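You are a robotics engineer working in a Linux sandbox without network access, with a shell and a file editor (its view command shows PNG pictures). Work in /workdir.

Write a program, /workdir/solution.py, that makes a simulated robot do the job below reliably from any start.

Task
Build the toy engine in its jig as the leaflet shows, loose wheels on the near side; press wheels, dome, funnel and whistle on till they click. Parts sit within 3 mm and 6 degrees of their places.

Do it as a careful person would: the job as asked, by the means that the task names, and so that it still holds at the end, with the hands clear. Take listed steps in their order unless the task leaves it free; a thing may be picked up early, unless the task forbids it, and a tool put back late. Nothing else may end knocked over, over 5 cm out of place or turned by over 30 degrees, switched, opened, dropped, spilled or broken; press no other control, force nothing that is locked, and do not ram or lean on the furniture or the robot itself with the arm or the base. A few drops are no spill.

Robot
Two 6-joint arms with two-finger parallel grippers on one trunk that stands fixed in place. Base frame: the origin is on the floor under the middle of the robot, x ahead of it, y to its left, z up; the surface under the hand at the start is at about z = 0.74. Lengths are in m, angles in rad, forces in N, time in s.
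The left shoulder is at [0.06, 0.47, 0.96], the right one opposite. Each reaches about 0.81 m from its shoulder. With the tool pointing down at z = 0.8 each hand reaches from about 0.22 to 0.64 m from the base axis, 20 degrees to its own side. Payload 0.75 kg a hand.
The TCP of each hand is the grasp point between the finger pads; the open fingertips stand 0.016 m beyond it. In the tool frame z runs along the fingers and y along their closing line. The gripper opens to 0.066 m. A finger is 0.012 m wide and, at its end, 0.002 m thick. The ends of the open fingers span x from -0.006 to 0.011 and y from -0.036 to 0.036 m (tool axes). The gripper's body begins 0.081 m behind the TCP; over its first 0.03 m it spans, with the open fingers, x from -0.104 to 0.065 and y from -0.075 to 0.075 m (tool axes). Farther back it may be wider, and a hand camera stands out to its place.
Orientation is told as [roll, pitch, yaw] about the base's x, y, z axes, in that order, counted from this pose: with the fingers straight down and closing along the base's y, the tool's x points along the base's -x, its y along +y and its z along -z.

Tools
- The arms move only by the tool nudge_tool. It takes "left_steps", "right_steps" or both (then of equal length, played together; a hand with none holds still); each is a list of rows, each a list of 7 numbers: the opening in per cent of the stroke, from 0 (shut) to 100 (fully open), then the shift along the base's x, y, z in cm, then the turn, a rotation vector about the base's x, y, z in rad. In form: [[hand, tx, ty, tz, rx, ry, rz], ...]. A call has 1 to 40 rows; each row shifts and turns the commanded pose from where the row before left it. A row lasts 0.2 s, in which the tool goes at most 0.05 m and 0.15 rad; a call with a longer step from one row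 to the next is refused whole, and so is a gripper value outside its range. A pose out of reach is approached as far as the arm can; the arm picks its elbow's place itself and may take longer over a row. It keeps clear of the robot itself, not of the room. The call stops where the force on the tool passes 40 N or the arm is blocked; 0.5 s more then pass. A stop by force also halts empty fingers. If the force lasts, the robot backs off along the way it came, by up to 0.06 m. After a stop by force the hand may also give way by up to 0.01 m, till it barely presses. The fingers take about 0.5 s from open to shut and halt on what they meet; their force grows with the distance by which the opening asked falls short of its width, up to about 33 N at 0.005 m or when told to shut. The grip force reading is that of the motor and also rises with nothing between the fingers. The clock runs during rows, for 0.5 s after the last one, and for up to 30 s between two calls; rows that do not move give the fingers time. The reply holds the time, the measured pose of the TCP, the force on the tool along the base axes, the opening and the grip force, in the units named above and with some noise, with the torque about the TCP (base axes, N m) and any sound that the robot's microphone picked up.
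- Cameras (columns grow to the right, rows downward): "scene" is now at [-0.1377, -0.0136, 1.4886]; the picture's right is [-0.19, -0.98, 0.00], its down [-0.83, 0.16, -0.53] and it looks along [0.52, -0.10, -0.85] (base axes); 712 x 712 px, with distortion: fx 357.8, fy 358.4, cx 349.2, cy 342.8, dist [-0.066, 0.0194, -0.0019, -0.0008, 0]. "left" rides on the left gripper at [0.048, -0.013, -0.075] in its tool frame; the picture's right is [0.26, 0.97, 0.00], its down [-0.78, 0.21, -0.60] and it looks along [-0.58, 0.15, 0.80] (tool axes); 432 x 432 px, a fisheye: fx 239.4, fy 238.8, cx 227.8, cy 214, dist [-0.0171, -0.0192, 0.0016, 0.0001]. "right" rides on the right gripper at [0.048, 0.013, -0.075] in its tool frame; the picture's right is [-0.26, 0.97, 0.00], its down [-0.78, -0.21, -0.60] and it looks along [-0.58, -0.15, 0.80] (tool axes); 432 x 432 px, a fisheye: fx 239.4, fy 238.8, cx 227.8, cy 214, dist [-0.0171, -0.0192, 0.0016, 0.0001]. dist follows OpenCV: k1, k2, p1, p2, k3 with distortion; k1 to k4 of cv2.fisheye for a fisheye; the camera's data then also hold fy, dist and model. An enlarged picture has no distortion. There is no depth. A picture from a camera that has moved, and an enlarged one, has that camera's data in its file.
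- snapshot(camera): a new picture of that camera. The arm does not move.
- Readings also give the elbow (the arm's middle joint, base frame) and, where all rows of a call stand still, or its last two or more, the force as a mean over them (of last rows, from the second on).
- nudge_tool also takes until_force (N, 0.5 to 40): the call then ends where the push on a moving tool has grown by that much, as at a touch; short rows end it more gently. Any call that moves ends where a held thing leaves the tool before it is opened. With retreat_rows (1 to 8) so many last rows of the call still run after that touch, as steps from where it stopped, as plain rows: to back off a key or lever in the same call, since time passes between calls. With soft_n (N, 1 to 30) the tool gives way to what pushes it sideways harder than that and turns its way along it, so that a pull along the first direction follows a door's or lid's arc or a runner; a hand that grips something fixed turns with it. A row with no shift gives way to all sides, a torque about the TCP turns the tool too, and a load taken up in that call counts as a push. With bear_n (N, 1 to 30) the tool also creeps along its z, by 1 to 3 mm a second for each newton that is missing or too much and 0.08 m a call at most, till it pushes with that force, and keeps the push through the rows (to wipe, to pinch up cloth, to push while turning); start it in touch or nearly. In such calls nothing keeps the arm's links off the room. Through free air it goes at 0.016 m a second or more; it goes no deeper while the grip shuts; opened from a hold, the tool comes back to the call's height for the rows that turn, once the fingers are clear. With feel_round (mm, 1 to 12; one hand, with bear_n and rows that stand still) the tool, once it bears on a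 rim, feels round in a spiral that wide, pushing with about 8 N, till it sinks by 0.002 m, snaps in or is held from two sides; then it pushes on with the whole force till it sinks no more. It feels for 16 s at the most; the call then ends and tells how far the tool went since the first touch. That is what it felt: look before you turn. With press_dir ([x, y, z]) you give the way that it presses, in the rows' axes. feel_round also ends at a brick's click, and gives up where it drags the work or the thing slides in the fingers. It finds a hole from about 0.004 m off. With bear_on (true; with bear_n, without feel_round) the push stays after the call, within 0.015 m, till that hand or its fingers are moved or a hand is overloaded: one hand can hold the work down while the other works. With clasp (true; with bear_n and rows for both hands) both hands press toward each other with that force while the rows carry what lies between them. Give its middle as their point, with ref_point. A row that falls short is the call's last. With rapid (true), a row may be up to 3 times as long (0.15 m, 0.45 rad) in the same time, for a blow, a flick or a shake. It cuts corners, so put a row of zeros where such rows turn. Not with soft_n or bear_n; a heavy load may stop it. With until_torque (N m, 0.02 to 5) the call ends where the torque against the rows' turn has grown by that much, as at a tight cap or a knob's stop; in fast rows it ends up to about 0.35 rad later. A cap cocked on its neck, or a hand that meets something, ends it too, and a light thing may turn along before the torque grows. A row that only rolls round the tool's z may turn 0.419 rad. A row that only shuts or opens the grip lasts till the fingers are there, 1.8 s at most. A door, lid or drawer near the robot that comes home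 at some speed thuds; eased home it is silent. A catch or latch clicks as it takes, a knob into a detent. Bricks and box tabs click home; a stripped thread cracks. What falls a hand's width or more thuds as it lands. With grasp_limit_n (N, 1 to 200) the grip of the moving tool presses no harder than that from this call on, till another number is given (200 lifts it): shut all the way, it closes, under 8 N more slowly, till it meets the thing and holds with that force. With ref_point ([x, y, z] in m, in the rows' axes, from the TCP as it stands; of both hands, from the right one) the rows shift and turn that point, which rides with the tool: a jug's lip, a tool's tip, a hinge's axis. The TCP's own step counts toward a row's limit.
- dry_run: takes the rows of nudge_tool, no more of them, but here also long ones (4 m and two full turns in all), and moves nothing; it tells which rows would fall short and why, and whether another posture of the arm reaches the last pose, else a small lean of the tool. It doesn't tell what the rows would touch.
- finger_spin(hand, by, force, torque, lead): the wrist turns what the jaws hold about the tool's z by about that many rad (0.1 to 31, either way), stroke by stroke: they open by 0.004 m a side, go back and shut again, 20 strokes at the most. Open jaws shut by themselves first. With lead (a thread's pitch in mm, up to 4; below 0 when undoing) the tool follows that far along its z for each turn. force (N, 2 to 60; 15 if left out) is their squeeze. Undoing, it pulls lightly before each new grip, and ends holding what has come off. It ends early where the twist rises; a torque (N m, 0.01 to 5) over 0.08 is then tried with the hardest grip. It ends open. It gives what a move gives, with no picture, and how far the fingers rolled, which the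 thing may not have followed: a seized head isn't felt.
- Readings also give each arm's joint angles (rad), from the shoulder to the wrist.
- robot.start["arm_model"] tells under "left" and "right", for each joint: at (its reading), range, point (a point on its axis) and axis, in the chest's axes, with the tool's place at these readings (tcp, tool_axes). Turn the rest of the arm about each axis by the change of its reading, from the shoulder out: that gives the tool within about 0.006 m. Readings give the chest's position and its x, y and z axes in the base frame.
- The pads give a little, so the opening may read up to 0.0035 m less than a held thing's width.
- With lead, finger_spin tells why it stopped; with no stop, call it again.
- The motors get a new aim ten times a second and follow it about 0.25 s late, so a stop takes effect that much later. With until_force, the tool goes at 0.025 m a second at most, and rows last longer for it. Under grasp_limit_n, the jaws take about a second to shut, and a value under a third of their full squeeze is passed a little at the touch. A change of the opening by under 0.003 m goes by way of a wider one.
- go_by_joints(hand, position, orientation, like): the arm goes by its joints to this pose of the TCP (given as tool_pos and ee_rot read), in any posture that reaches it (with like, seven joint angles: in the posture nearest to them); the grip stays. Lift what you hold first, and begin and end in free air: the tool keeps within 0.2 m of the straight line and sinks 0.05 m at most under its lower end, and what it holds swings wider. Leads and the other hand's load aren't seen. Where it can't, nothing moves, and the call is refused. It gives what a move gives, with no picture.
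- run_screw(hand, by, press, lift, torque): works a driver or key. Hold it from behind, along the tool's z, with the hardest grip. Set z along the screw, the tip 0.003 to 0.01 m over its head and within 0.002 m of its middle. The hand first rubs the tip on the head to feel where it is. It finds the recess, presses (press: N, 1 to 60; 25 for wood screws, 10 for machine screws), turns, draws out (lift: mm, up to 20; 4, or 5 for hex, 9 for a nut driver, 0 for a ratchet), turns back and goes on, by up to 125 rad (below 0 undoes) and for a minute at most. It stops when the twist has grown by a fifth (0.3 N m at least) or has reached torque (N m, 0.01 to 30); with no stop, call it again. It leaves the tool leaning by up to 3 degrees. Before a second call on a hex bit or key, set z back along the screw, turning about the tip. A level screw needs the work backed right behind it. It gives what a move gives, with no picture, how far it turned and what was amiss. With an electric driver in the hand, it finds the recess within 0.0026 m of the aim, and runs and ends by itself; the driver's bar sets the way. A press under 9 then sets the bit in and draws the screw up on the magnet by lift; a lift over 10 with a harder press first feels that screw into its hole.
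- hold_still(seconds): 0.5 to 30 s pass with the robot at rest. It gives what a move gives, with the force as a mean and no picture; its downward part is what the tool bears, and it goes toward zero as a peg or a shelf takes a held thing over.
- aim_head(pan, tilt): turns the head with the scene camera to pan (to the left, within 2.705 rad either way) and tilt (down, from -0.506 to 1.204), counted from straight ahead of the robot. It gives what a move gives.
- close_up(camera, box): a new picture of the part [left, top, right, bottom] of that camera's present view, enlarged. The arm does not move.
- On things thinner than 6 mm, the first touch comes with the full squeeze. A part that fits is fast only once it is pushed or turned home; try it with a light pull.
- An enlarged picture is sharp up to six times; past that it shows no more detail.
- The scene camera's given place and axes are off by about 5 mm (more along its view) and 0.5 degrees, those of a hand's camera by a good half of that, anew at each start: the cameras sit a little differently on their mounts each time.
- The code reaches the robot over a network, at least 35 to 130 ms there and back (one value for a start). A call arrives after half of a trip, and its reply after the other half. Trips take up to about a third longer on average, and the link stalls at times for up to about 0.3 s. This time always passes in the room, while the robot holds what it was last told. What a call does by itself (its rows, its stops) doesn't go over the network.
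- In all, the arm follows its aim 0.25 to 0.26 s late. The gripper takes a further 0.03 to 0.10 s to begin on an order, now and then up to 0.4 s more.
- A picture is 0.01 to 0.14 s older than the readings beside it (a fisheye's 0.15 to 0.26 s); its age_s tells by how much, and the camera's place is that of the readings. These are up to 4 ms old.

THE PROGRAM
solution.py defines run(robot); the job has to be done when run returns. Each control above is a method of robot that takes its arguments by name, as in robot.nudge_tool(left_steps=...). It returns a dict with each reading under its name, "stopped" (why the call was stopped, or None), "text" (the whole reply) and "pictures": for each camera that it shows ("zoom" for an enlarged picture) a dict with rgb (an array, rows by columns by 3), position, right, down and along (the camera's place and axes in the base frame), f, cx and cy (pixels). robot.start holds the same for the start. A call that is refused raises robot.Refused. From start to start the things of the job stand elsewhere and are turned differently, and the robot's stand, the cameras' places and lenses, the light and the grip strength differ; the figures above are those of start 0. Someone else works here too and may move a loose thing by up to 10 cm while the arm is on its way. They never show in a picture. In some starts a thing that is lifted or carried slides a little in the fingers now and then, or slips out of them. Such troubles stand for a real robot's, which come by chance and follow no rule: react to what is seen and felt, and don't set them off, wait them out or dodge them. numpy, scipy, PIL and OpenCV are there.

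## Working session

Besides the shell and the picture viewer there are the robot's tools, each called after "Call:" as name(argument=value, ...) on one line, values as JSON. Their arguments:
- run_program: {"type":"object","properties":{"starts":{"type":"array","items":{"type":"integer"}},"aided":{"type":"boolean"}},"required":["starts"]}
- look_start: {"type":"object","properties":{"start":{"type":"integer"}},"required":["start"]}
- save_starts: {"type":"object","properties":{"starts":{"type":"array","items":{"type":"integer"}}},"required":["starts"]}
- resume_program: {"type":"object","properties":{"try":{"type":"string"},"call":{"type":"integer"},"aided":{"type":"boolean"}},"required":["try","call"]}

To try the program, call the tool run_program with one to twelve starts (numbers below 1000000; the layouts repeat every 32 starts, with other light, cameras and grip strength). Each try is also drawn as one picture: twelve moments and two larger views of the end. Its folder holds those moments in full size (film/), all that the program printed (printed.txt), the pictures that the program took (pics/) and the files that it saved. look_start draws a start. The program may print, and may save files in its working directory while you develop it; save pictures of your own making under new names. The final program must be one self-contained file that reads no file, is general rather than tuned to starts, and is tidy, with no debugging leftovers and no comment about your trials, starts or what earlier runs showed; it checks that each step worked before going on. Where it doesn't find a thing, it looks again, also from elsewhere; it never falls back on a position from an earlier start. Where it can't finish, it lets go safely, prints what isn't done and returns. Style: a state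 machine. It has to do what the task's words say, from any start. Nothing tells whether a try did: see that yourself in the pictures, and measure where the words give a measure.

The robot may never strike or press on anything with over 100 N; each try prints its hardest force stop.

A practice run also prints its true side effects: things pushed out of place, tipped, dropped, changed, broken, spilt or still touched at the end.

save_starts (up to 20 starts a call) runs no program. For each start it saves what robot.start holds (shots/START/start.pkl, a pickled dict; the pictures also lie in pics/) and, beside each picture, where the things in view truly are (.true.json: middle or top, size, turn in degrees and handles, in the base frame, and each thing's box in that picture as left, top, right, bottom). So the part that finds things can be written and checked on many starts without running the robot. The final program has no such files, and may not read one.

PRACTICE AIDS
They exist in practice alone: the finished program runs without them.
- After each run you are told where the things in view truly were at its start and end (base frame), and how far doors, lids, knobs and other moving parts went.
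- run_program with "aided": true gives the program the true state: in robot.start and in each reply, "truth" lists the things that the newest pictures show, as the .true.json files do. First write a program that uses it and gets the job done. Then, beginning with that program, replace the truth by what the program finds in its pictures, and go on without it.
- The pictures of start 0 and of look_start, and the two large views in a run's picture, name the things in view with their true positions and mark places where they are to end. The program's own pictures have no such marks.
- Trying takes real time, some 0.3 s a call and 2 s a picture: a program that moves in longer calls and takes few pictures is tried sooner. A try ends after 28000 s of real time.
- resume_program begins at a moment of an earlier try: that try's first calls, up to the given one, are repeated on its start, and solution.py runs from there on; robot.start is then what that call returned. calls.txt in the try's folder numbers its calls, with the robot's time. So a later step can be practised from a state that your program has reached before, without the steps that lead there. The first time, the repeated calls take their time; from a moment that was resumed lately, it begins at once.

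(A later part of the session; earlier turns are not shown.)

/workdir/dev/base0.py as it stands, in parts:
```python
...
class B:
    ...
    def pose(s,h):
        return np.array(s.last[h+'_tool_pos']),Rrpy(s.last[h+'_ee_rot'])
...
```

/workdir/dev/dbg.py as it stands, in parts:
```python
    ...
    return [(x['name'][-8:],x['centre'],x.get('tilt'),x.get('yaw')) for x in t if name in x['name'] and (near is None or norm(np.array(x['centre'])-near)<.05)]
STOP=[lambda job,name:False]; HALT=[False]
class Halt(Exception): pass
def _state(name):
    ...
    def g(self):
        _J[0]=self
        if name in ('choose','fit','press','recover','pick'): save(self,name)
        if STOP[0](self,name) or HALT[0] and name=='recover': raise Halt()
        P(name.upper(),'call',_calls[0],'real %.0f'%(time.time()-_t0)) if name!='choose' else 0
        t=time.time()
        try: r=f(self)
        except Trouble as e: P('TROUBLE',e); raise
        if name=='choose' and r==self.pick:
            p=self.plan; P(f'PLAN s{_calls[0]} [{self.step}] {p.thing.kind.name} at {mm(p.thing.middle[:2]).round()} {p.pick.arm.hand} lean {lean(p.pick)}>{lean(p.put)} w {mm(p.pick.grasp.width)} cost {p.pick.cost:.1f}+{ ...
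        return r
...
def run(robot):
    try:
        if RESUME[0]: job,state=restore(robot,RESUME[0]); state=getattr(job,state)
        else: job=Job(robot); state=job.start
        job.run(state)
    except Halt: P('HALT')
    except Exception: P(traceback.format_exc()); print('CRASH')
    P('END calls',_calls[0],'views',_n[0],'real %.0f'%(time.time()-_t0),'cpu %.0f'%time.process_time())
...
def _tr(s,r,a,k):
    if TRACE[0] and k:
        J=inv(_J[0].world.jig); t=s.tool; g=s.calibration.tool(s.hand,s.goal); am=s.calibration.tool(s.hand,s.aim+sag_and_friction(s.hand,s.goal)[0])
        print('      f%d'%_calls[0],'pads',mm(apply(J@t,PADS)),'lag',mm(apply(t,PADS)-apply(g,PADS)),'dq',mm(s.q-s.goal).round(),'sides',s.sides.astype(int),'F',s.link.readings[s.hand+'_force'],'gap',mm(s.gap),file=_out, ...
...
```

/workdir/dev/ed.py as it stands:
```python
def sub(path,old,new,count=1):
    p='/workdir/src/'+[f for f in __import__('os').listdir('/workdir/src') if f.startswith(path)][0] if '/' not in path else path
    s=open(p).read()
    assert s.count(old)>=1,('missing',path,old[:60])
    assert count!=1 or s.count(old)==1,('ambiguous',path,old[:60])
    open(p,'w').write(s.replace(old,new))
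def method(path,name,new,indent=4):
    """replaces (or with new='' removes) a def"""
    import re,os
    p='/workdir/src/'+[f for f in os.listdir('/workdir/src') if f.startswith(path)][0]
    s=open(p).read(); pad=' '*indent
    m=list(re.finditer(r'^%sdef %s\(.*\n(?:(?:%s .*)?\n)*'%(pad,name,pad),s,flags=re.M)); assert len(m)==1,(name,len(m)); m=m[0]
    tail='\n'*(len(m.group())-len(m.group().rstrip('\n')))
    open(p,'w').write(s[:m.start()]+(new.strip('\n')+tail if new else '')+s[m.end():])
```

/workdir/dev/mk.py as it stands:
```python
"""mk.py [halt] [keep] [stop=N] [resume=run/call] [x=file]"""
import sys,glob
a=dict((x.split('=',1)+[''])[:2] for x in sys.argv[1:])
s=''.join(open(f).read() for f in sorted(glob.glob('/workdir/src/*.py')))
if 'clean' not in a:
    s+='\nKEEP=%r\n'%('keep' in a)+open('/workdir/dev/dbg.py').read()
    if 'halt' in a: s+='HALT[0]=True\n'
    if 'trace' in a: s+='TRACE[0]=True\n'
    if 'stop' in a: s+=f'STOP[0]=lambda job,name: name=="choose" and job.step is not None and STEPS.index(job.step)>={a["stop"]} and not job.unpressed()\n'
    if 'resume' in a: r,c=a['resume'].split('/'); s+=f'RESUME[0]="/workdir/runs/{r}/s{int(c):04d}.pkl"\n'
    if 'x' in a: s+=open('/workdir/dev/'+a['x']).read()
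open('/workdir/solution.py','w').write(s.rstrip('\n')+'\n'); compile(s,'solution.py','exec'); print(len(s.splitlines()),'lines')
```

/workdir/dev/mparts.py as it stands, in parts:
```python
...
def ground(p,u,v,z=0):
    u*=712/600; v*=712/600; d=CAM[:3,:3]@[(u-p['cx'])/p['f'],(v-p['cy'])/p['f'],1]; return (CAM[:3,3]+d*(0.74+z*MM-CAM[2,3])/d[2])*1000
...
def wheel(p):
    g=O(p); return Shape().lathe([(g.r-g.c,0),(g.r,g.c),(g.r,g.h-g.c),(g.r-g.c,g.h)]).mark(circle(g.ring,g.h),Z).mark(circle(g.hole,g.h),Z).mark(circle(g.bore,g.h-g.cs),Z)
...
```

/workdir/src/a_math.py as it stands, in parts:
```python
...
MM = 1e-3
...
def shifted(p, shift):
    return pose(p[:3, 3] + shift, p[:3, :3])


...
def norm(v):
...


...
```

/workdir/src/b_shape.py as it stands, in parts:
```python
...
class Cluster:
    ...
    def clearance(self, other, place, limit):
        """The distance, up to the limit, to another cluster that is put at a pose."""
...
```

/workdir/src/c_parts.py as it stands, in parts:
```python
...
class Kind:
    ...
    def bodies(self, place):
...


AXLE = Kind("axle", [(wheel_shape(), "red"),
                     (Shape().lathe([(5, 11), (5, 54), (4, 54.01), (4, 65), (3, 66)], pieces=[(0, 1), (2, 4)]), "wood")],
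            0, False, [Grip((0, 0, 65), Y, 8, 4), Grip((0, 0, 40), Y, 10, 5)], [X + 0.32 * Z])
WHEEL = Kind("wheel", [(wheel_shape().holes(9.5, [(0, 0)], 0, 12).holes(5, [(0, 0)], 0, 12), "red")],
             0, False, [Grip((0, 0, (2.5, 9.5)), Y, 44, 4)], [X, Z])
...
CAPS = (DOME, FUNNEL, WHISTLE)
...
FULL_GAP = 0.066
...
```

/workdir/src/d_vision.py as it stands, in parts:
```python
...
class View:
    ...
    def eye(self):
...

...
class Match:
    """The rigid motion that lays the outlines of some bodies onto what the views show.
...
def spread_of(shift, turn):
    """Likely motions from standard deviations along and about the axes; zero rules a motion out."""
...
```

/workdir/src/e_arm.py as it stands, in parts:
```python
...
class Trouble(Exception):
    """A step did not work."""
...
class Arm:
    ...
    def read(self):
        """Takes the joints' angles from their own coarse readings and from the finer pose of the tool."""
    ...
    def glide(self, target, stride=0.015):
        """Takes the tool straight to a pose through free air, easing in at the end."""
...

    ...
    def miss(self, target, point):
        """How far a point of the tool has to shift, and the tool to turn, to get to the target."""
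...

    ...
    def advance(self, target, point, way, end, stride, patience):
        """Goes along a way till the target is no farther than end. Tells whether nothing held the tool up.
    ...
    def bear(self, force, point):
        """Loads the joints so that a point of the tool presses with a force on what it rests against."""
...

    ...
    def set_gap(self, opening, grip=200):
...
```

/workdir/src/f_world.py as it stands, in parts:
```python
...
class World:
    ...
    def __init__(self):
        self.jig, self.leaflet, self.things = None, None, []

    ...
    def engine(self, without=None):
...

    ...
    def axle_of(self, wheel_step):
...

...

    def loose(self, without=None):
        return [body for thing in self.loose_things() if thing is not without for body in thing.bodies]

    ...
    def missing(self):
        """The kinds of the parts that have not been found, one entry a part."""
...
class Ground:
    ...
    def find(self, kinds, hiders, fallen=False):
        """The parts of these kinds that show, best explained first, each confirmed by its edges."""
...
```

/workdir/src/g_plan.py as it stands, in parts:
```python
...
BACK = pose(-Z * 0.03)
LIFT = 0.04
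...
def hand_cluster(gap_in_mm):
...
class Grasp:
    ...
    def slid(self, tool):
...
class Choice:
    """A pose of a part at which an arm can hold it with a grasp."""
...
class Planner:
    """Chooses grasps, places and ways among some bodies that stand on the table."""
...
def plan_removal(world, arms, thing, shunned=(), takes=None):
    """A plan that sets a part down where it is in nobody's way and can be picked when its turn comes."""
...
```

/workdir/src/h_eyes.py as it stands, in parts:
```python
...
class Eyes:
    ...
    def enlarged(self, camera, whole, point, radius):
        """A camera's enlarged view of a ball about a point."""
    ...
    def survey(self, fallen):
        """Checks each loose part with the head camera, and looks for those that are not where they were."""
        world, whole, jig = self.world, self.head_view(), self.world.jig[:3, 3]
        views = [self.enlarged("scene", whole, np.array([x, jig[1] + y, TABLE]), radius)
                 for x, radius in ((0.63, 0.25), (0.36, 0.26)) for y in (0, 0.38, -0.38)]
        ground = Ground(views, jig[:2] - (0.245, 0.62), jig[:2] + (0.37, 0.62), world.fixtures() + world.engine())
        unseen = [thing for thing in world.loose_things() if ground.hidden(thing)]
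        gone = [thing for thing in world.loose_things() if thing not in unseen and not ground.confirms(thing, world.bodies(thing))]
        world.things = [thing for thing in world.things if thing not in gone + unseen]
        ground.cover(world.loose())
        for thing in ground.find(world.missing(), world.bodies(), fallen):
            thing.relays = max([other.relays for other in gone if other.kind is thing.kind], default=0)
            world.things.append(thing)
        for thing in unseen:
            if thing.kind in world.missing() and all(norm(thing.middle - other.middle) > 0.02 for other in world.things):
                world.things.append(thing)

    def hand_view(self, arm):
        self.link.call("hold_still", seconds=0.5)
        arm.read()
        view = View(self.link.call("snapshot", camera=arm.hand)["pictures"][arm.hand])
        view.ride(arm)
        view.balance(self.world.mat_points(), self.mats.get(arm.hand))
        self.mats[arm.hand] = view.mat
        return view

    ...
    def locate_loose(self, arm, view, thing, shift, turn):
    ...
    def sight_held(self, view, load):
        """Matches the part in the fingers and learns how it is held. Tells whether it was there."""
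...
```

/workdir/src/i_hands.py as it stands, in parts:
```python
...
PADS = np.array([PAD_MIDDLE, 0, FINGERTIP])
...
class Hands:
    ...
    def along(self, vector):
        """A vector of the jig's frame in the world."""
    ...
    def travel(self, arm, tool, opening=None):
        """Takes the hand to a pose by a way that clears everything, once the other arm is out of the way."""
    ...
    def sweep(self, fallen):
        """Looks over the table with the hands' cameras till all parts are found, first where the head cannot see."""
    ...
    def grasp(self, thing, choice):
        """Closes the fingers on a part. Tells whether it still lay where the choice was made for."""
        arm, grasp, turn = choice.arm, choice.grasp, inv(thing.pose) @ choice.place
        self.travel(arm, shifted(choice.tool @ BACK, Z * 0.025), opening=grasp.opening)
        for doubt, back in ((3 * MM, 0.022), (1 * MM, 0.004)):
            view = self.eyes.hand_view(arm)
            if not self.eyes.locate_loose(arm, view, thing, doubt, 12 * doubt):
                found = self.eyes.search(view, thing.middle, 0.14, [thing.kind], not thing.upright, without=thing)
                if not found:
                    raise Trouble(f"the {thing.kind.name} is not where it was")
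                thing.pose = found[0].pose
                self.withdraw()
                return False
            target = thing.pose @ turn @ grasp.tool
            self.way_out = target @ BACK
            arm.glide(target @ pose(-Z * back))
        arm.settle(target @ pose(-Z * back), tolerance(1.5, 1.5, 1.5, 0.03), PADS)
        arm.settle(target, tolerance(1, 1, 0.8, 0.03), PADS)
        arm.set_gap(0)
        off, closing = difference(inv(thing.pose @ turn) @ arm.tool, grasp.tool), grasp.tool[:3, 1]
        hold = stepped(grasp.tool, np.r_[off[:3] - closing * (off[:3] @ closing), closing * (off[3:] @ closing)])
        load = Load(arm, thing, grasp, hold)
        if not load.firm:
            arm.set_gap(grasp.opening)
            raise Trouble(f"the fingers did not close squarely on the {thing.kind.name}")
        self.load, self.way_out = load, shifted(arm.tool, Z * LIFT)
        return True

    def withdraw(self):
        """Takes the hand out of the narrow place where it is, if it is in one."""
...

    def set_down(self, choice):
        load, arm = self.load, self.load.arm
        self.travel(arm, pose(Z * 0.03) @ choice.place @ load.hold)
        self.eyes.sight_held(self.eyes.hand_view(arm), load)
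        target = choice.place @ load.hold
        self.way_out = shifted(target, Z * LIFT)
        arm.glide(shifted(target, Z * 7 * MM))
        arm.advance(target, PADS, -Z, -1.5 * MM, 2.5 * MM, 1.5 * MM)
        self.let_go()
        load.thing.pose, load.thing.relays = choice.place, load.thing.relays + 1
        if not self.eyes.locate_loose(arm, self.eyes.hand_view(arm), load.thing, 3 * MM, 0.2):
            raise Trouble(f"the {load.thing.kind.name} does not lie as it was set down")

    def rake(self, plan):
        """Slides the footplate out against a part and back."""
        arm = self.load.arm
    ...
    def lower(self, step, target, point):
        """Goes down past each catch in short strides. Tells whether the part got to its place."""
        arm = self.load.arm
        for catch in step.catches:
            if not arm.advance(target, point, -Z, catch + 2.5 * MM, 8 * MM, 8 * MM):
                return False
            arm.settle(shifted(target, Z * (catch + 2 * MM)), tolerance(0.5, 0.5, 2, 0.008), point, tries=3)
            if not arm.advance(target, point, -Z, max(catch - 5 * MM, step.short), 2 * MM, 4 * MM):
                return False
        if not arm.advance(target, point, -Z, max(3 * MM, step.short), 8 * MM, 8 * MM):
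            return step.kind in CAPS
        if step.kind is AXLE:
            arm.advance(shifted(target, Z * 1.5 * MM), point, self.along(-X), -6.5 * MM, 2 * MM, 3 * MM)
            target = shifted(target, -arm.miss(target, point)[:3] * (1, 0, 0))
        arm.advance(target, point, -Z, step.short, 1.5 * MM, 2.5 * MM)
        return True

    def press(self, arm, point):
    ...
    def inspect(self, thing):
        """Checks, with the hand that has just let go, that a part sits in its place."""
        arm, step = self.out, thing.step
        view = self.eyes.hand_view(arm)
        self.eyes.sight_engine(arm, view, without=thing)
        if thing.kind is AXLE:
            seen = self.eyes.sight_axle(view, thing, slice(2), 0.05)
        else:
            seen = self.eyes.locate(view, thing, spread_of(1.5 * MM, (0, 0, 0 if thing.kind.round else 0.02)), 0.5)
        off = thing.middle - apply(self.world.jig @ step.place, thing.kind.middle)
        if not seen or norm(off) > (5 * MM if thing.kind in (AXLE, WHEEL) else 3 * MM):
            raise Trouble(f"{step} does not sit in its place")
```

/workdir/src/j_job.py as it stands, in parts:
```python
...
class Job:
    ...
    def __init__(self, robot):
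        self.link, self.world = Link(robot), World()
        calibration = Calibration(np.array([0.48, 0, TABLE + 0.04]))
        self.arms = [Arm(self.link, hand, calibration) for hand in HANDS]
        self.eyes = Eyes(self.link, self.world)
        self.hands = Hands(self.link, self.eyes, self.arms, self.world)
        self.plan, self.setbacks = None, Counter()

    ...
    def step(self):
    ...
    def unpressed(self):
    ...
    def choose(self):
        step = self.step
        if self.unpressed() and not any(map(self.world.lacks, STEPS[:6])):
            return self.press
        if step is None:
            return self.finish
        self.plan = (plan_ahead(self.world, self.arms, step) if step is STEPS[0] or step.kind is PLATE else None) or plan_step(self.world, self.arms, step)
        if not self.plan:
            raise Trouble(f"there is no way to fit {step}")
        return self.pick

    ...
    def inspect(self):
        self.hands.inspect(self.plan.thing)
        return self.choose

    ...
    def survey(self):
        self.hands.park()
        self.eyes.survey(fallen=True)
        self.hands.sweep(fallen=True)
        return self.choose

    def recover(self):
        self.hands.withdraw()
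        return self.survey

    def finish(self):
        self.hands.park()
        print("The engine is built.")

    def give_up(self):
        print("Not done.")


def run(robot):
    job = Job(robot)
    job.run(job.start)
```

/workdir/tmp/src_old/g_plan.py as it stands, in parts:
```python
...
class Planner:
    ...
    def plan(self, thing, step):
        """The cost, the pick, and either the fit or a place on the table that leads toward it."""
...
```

View /workdir/tmp/m.png

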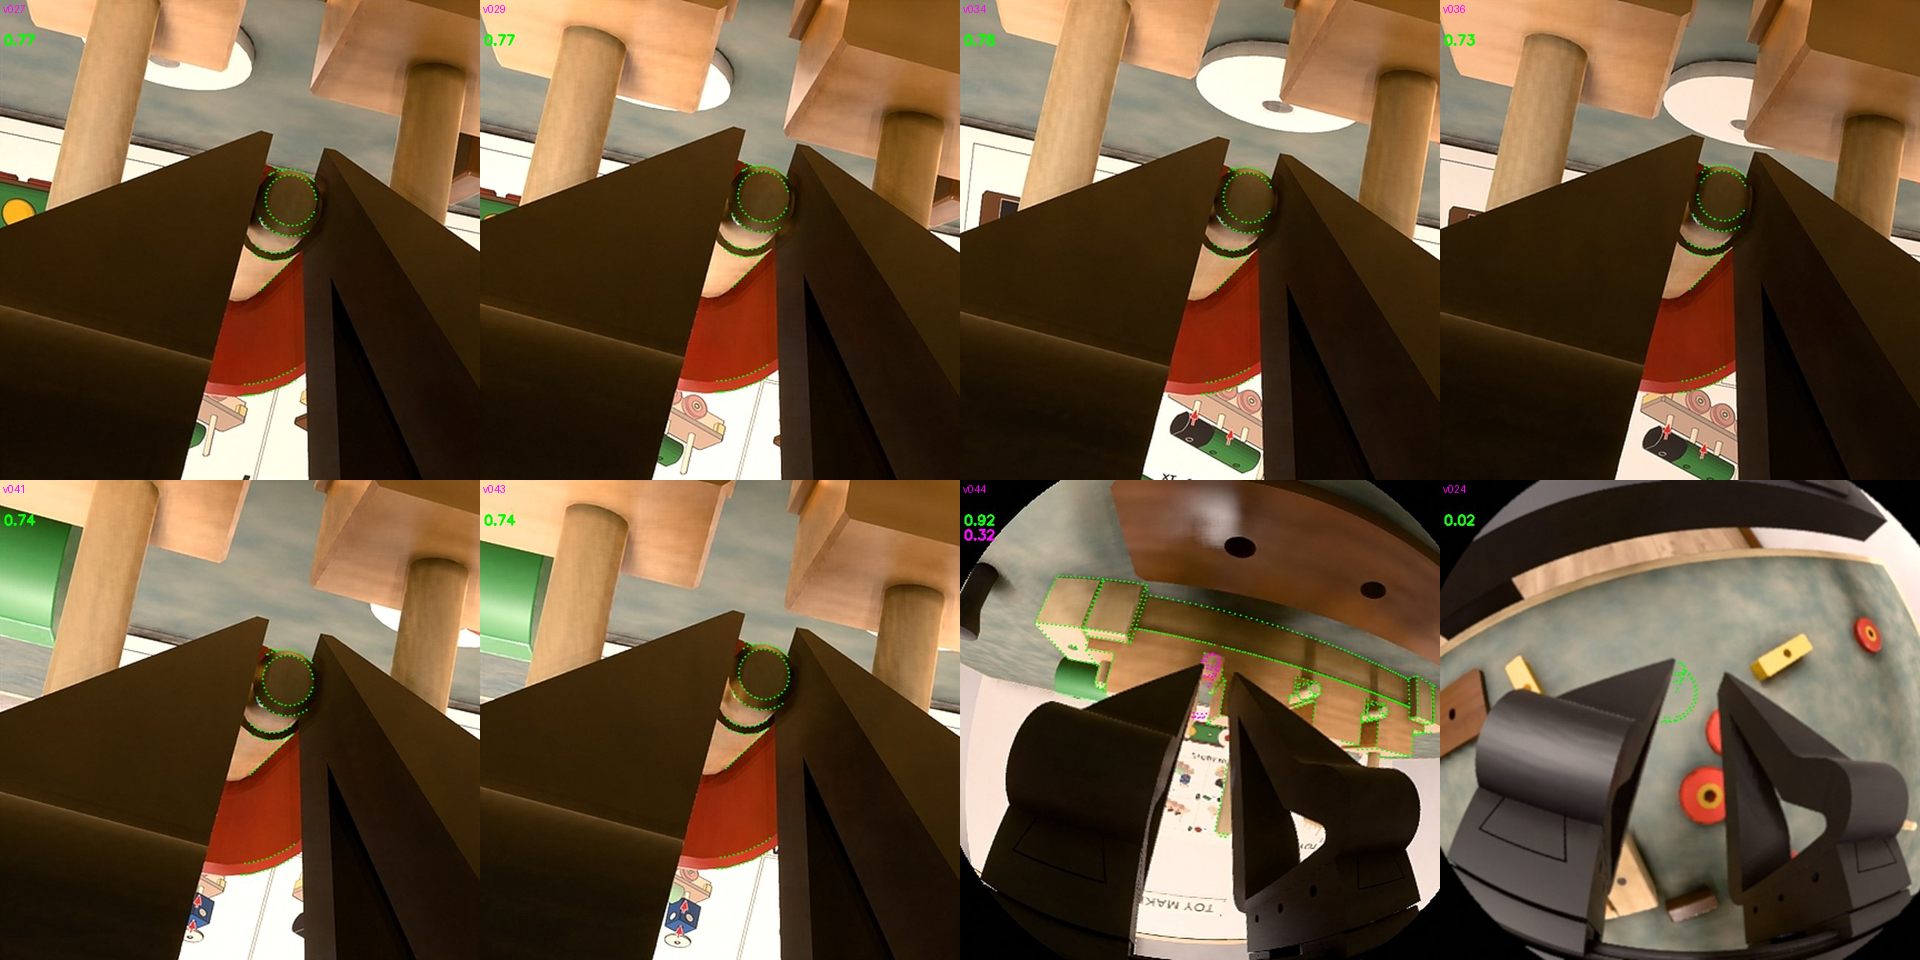

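```bash
cd /workdir; cat > tmp/e.py <<'E'
import sys; sys.path.insert(0,'/workdir/dev')
from ed import *
method('i','let_go','''
    def let_go(self, force=np.zeros(3)):
        """Opens the fingers, while they bear with a force, so far that they keep as clear of the part as of its neighbours."""
        load, arm = self.load, self.load.arm
        planner = Planner(self.world, self.arms, self.world.bodies(load.thing))

        def room(gap):
            cluster = hand_cluster(round(gap / MM))
            return min([(gap - load.grasp.width) / 2] + [planner.obstacles.clearance(cluster, arm.tool @ back, 0.01) + 1 * MM
                                                         for back in (np.eye(4), BACK)])

        arm.bear(force, PADS)
        load.thing.pose = load.place
        self.load, self.way_out = None, arm.tool @ BACK
        arm.set_gap(max(np.linspace(load.grasp.release, min(load.grasp.width + 0.022, FULL_GAP), 8), key=room))
        self.withdraw()
''')
sub('i','''        self.let_go()
        load.thing.pose, load.thing.step = place, step''','''        self.let_go(self.along(-X) * 2 * (step.kind is AXLE))
        load.thing.pose, load.thing.step = place, step''')
sub('i','''        if not arm.advance(target, point, -Z, max(3 * MM, step.short), 8 * MM, 8 * MM):
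            return step.kind in CAPS
        if step.kind is AXLE:
            arm.advance(shifted(target, Z * 1.5 * MM), point, self.along(-X), -6.5 * MM, 2 * MM, 3 * MM)
            target = shifted(target, -arm.miss(target, point)[:3] * (1, 0, 0))
        arm.advance(target, point, -Z, step.short, 1.5 * MM, 2.5 * MM)
        return True
''','''        if not arm.advance(target, point, -Z, max(3 * MM, step.short), 8 * MM, 8 * MM):
            return step.kind in CAPS
        if step.kind is AXLE:
            arm.advance(shifted(target, Z * 0.8 * MM), point, self.along(-X), -6.5 * MM, 2 * MM, 2.5 * MM)
        else:
            arm.advance(target, point, -Z, step.short, 1.5 * MM, 2.5 * MM)
        return True
''')
method('i','set_down','''
    def set_down(self, choice):
        """Lowers the part till the table bears it; from higher up if it does not show how it is held."""
        load, arm = self.load, self.load.arm
        self.travel(arm, pose(Z * 0.035) @ choice.place @ load.hold)
        doubt = 1.5 * MM if self.eyes.sight_held(self.eyes.hand_view(arm), load) else 0.012
        target = choice.place @ load.hold
        self.way_out = shifted(target, Z * LIFT)
        arm.glide(shifted(target, Z * (4 * MM + 2 * doubt)))
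        arm.advance(target, PADS, -Z, -doubt, 2.5 * MM, 2.5 * MM)
        self.let_go()
        load.thing.pose, load.thing.relays = choice.place, load.thing.relays + 1
        if not self.eyes.locate_loose(arm, self.eyes.hand_view(arm), load.thing, 3 * MM, 0.2):
            raise Trouble(f"the {load.thing.kind.name} does not lie as it was set down")
''')
sub('i','''            arm.set_gap(grasp.opening)
            raise Trouble(f"the fingers did not close''','''            arm.set_gap(grasp.opening)
            grasp.cost += 1
            raise Trouble(f"the fingers did not close''')
sub('i','''        if not seen or norm(off) > (5 * MM if thing.kind in (AXLE, WHEEL) else 3 * MM):
            raise''','''        if not seen or norm(off) > (5 * MM if thing.kind in (AXLE, WHEEL) else 3 * MM):
            raise''')
# survey: parts that fell off the engine
sub('h','''        for thing in ground.find(world.missing(), world.bodies(), fallen):
            thing.relays = max([other.relays for other in gone if other.kind is thing.kind], default=0)
            world.things.append(thing)
''','''        for thing in ground.find(world.missing() + [other.kind for other in world.unsecured()], world.bodies(), fallen):
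            thing.relays = max([other.relays for other in gone if other.kind is thing.kind], default=0)
            if thing.kind not in world.missing():
                self.forget_fallen(thing.kind, self.enlarged("scene", whole, jig + Z * 0.04, 0.13))
            world.things.append(thing)
''')
sub('h','''    def hand_view(self, arm):''','''    def forget_fallen(self, kind, view):
        """A part too many lies on the table: takes the one that shows the least off the engine."""
        def showing(thing):
            return Match([view], thing.bodies, self.world.bodies(thing), thing.middle, spread_of(1 * MM, 0)).score

        self.world.things.remove(min((thing for thing in self.world.unsecured() if thing.kind is kind), key=showing))

    def hand_view(self, arm):''')
sub('f','''    def loose(self, without=None):''','''    def unsecured(self):
        """The parts on the engine that nothing holds there yet."""
        held = [part for wheel in self.things if wheel.kind is WHEEL and wheel.clicked for part in (wheel, self.axle_of(wheel.step))]
        return [thing for thing in self.things if thing.step and not thing.clicked and thing not in held
                and (thing.kind in (AXLE, WHEEL, *CAPS) or thing is self.latest)]

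    def loose(self, without=None):''')
sub('f','self.jig, self.leaflet, self.things = None, None, []','self.jig, self.leaflet, self.things, self.latest = None, None, [], None')
sub('j','''        self.hands.inspect(self.plan.thing)
''','''        self.world.latest = self.plan.thing
        self.hands.inspect(self.plan.thing)
''')
method('j','recover','''
    def recover(self):
        """Backs the hand out, and puts down what it still holds."""
        self.hands.withdraw()
        load, self.unsure = self.hands.load, True
        if load and not load.firm:
            self.hands.load = None
            self.world.things.remove(load.thing)
        elif load:
            load.thing.pose, take = load.place, Choice(0, load.arm, load.grasp.slid(load.hold), load.place)
            self.plan = plan_removal(self.world, self.arms, load.thing, takes=[take])
            if not self.plan:
                raise Trouble(f"there is no place to put the {load.thing.kind.name} down")
            return self.set_down
        return self.choose
''')
sub('j','''        step = self.step
        if self.unpressed()''','''        step = self.step
        if self.unsure:
            return self.survey
        if self.unpressed()''')
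sub('j','''        self.hands.sweep(fallen=True)
''','''        self.hands.sweep(fallen=True)
        self.unsure = False
''')
sub('j','self.plan, self.setbacks = None, Counter()','self.plan, self.unsure, self.setbacks = None, False, Counter()')
E
python3 tmp/e.py; sed -i 's/^    if TRACE\[0\] and k:/    if TRACE[0] and k:/' dev/dbg.py; python3 - <<'E'
s=open('/workdir/dev/dbg.py').read()
s=s.replace("if STOP[0](self,name) or HALT[0] and name=='recover': raise Halt()","if STOP[0](self,name) or HALT[0] and name=='recover' and sum(self.setbacks.values())>=_base[0]+HALT[0]: raise Halt()")
s=s.replace("STOP=[lambda","_base=[0]; STOP=[lambda").replace("state=getattr(job,state)\n","state=getattr(job,state); _base[0]=sum(job.setbacks.values())\n")
open('/workdir/dev/dbg.py','w').write(s)
s=open('/workdir/dev/mk.py').read()
s=s.replace("s+='HALT[0]=True\\n'","s+='HALT[0]=%s\\n'%(a['halt'] or 1)")
open('/workdir/dev/mk.py','w').write(s)
E
cat > dev/log.sh <<'E'
#!/bin/bash
# log.sh run [from-pattern] : compact log
grep -v '^      f' /workdir/runs/$1/o.txt | awk -v pat="${2:-PLAN}" '$0~pat{p=1} p' | sed 's/  */ /g; s/\[ /[/g' | cut -c1-${3:-170}
E
cat > dev/sum.sh <<'E'
#!/bin/bash
for d in /workdir/runs/$1_start*; do echo "== $(basename $d): $(grep -c 'INSPECT' $d/o.txt) fits; $(grep 'END' $d/o.txt | sed 's/  */ /g')"; grep -E 'TROUBLE|Traceback|Error|engine is built' $d/o.txt | sed 's/  */ /g' | cut -c1-200 | head -${2:-8}; done
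E
chmod +x dev/*.sh; python3 dev/mk.py halt=4 keep trace
```

```text
2336 lines
```

Call:
run_program(starts=[5,11,2,13], aided=true)

```text
start 5: the program ran to its end; ended at 590 s after 414 calls; force stops 0; side effects: en wheel1 is still touched; picture: runs/034_start5/film.png
truly, at the start (base frame, m): wheeled axle middle [0.278, 0.414, 0.773], turned -28.0 degrees; walnut keeper middle [0.596, 0.196, 0.749], turned 84.0 degrees; wheeled axle middle [0.232, 0.303, 0.773], turned -97.0 degrees; walnut keeper middle [0.347, 0.292, 0.749], turned 25.0 degrees; wheeled axle middle [0.498, 0.184, 0.773], turned 42.0 degrees; walnut keeper middle [0.247, 0.163, 0.749], turned -153.0 degrees; yellow buffer beam middle [0.595, 0.28, 0.75], turned 6.0 degrees; yellow buffer beam middle [0.255, 0.096, 0.75], turned -30.0 degrees; walnut footplate middle [0.34, 0.071, 0.745], turned -83.0 degrees; green boiler middle [0.58, -0.105, 0.762], turned -90.0 degrees; black smokebox middle [0.313, -0.252, 0.762], turned -66.0 degrees; blue cab middle [0.429, -0.333, 0.773], turned -97.0 degrees; white cab roof middle [0.565, 0.077, 0.745], turned 39.0 degrees; loose red wheel middle [0.422, 0.281, 0.746], turned -44.0 degrees; loose red wheel middle [0.397, 0.362, 0.746], turned 59.0 degrees; loose red wheel middle [0.257, 0.495, 0.746], turned 179.0 degrees
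truly, at the end (base frame, m): wheeled axle middle [0.429, 0.102, 0.774], turned -77.0 degrees; walnut keeper middle [0.596, 0.196, 0.749], turned 84.0 degrees; wheeled axle middle [0.428, 0.05, 0.773], turned -91.0 degrees; walnut keeper middle [0.347, 0.292, 0.749], turned 25.0 degrees; wheeled axle middle [0.429, -0.002, 0.774], turned 92.0 degrees; walnut keeper middle [0.247, 0.163, 0.749], turned -153.0 degrees; yellow buffer beam middle [0.595, 0.28, 0.75], turned 6.0 degrees; yellow buffer beam middle [0.255, 0.096, 0.75], turned -30.0 degrees; walnut footplate middle [0.34, 0.071, 0.745], turned -83.0 degrees; green boiler middle [0.58, -0.105, 0.762], turned -90.0 degrees; black smokebox middle [0.313, -0.252, 0.762], turned -66.0 degrees; blue cab middle [0.429, -0.333, 0.773], turned -97.0 degrees; white cab roof middle [0.565, 0.077, 0.745], turned 39.0 degrees; loose red wheel middle [0.377, 0.102, 0.814], turned -90.0 degrees; loose red wheel middle [0.399, 0.05, 0.772], turned 90.0 degrees; loose red wheel middle [0.257, 0.495, 0.746], turned 179.0 degrees
Setback: the axle at -52 mm does not sit in its place.
Setback: the axle at +52 mm does not show.
Setback: the axle at +52 mm does not show.
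Setback: the axle at +52 mm does not show.

start 11: the program ran to its end; ended at 390 s after 239 calls; force stops 0; side effects: none; picture: runs/034_start11/film.png
truly, at the start (base frame, m): wheeled axle middle [0.569, 0.152, 0.773], turned -45.0 degrees; walnut keeper middle [0.408, 0.356, 0.749], turned -76.0 degrees; wheeled axle middle [0.51, 0.43, 0.773], turned 5.0 degrees; walnut keeper middle [0.483, 0.221, 0.749], turned 180.0 degrees; wheeled axle middle [0.316, 0.269, 0.773], turned 99.0 degrees; walnut keeper middle [0.568, 0.373, 0.749], turned 158.0 degrees; yellow buffer beam middle [0.314, 0.369, 0.75], turned -167.0 degrees; yellow buffer beam middle [0.28, 0.162, 0.75], turned 108.0 degrees; walnut footplate middle [0.272, -0.005, 0.745], turned -87.0 degrees; green boiler middle [0.625, -0.17, 0.762], turned 119.0 degrees; black smokebox middle [0.577, -0.334, 0.762], turned 72.0 degrees; blue cab middle [0.594, -0.048, 0.773], turned -7.0 degrees; white cab roof middle [0.521, -0.157, 0.745], turned 1.0 degrees; loose red wheel middle [0.398, 0.267, 0.746], turned -104.0 degrees; loose red wheel middle [0.487, 0.3, 0.746], turned -89.0 degrees; loose red wheel middle [0.313, 0.511, 0.746], turned 5.0 degrees
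truly, at the end (base frame, m): wheeled axle middle [0.428, 0.05, 0.774], turned -92.0 degrees; walnut keeper middle [0.408, 0.356, 0.749], turned -76.0 degrees; wheeled axle middle [0.464, 0.103, 0.779], turned 79.0 degrees; walnut keeper middle [0.483, 0.221, 0.749], turned 180.0 degrees; wheeled axle middle [0.505, 0.097, 0.773], turned 119.0 degrees; walnut keeper middle [0.568, 0.373, 0.749], turned 158.0 degrees; yellow buffer beam middle [0.314, 0.369, 0.75], turned -167.0 degrees; yellow buffer beam middle [0.28, 0.162, 0.75], turned 108.0 degrees; walnut footplate middle [0.272, -0.005, 0.745], turned -87.0 degrees; green boiler middle [0.625, -0.17, 0.762], turned 119.0 degrees; black smokebox middle [0.577, -0.334, 0.762], turned 72.0 degrees; blue cab middle [0.594, -0.048, 0.773], turned -7.0 degrees; white cab roof middle [0.521, -0.157, 0.745], turned 1.0 degrees; loose red wheel middle [0.398, 0.267, 0.746], turned -104.0 degrees; loose red wheel middle [0.487, 0.3, 0.746], turned -89.0 degrees; loose red wheel middle [0.313, 0.511, 0.746], turned 5.0 degrees
Setback: the axle at +52 mm does not sit in its place.
Setback: the axle at +52 mm does not sit in its place.
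Setback: the fingers did not close squarely on the axle.
Setback: the axle is not where it was.

start 2: the program ran to its end; ended at 720 s after 416 calls; force stops 0; side effects: en wheel2 is still touched; picture: runs/034_start2/film.png
truly, at the start (base frame, m): wheeled axle middle [0.457, 0.4, 0.773], turned 84.0 degrees; walnut keeper middle [0.491, 0.021, 0.749], turned -24.0 degrees; wheeled axle middle [0.237, 0.131, 0.773], turned 111.0 degrees; walnut keeper middle [0.35, 0.175, 0.749], turned 2.0 degrees; wheeled axle middle [0.608, 0.422, 0.773], turned 151.0 degrees; walnut keeper middle [0.245, 0.276, 0.749], turned -30.0 degrees; yellow buffer beam middle [0.511, 0.128, 0.75], turned -133.0 degrees; yellow buffer beam middle [0.439, 0.504, 0.75], turned -76.0 degrees; walnut footplate middle [0.35, -0.026, 0.745], turned 87.0 degrees; green boiler middle [0.519, -0.059, 0.762], turned -2.0 degrees; black smokebox middle [0.432, -0.339, 0.762], turned 95.0 degrees; blue cab middle [0.286, -0.398, 0.773], turned 4.0 degrees; white cab roof middle [0.557, -0.368, 0.745], turned -17.0 degrees; loose red wheel middle [0.626, 0.309, 0.746], turned -55.0 degrees; loose red wheel middle [0.359, 0.344, 0.746], turned 138.0 degrees; loose red wheel middle [0.331, 0.454, 0.746], turned -172.0 degrees
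truly, at the end (base frame, m): wheeled axle middle [0.43, 0.049, 0.773], turned 89.0 degrees; walnut keeper middle [0.496, 0.023, 0.749], turned -22.0 degrees; wheeled axle middle [0.429, 0.102, 0.774], turned 93.0 degrees; walnut keeper middle [0.35, 0.175, 0.749], turned 2.0 degrees; wheeled axle middle [0.454, -0.004, 0.778], turned 78.0 degrees; walnut keeper middle [0.245, 0.276, 0.749], turned -30.0 degrees; yellow buffer beam middle [0.511, 0.128, 0.75], turned -133.0 degrees; yellow buffer beam middle [0.439, 0.504, 0.75], turned -76.0 degrees; walnut footplate middle [0.35, -0.026, 0.745], turned 87.0 degrees; green boiler middle [0.519, -0.059, 0.762], turned -2.0 degrees; black smokebox middle [0.432, -0.339, 0.762], turned 95.0 degrees; blue cab middle [0.286, -0.398, 0.773], turned 4.0 degrees; white cab roof middle [0.557, -0.368, 0.745], turned -17.0 degrees; loose red wheel middle [0.626, 0.309, 0.746], turned -55.0 degrees; loose red wheel middle [0.378, 0.103, 0.814], turned 91.0 degrees; loose red wheel middle [0.401, 0.05, 0.773], turned 89.0 degrees
Setback: the axle at -52 mm does not sit in its place.
Setback: the axle at +52 mm does not show.
Setback: the axle at +52 mm does not show.
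Setback: the axle at +52 mm does not show.

start 13: the program ran to its end; ended at 702 s after 507 calls; force stops 0; side effects: none; picture: runs/034_start13/film.png
truly, at the start (base frame, m): wheeled axle middle [0.521, 0.085, 0.773], turned 59.0 degrees; walnut keeper middle [0.228, 0.248, 0.749], turned -87.0 degrees; wheeled axle middle [0.607, 0.161, 0.773], turned -73.0 degrees; walnut keeper middle [0.528, -0.009, 0.749], turned 97.0 degrees; wheeled axle middle [0.496, 0.303, 0.773], turned 138.0 degrees; walnut keeper middle [0.396, 0.279, 0.749], turned -31.0 degrees; yellow buffer beam middle [0.3, 0.057, 0.75], turned 52.0 degrees; yellow buffer beam middle [0.231, 0.13, 0.75], turned -135.0 degrees; walnut footplate middle [0.294, -0.124, 0.745], turned 112.0 degrees; green boiler middle [0.502, -0.281, 0.762], turned -173.0 degrees; black smokebox middle [0.332, -0.361, 0.762], turned -68.0 degrees; blue cab middle [0.455, -0.374, 0.773], turned -129.0 degrees; white cab roof middle [0.585, -0.1, 0.745], turned 117.0 degrees; loose red wheel middle [0.313, 0.128, 0.746], turned -58.0 degrees; loose red wheel middle [0.431, 0.155, 0.746], turned 2.0 degrees; loose red wheel middle [0.455, 0.392, 0.746], turned 88.0 degrees
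truly, at the end (base frame, m): wheeled axle middle [0.435, -0.049, 0.773], turned -90.0 degrees; walnut keeper middle [0.228, 0.248, 0.749], turned -87.0 degrees; wheeled axle middle [0.431, -0.101, 0.773], turned -90.0 degrees; walnut keeper middle [0.528, -0.009, 0.749], turned 97.0 degrees; wheeled axle middle [0.43, 0.003, 0.773], turned 91.0 degrees; walnut keeper middle [0.396, 0.279, 0.749], turned -31.0 degrees; yellow buffer beam middle [0.3, 0.057, 0.75], turned 52.0 degrees; yellow buffer beam middle [0.231, 0.13, 0.75], turned -135.0 degrees; walnut footplate middle [0.294, -0.124, 0.745], turned 112.0 degrees; green boiler middle [0.502, -0.281, 0.762], turned -173.0 degrees; black smokebox middle [0.332, -0.361, 0.762], turned -68.0 degrees; blue cab middle [0.455, -0.374, 0.773], turned -129.0 degrees; white cab roof middle [0.585, -0.1, 0.745], turned 117.0 degrees; loose red wheel middle [0.4, 0.002, 0.772], turned 90.0 degrees; loose red wheel middle [0.402, -0.101, 0.773], turned 90.0 degrees; loose red wheel middle [0.405, -0.049, 0.772], turned 90.0 degrees
Setback: the wheel at +0 mm did not click.
Setback: the wheel at +0 mm did not click.
Setback: the wheel at +0 mm did not click.
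Setback: the wheel at +0 mm did not click.
```

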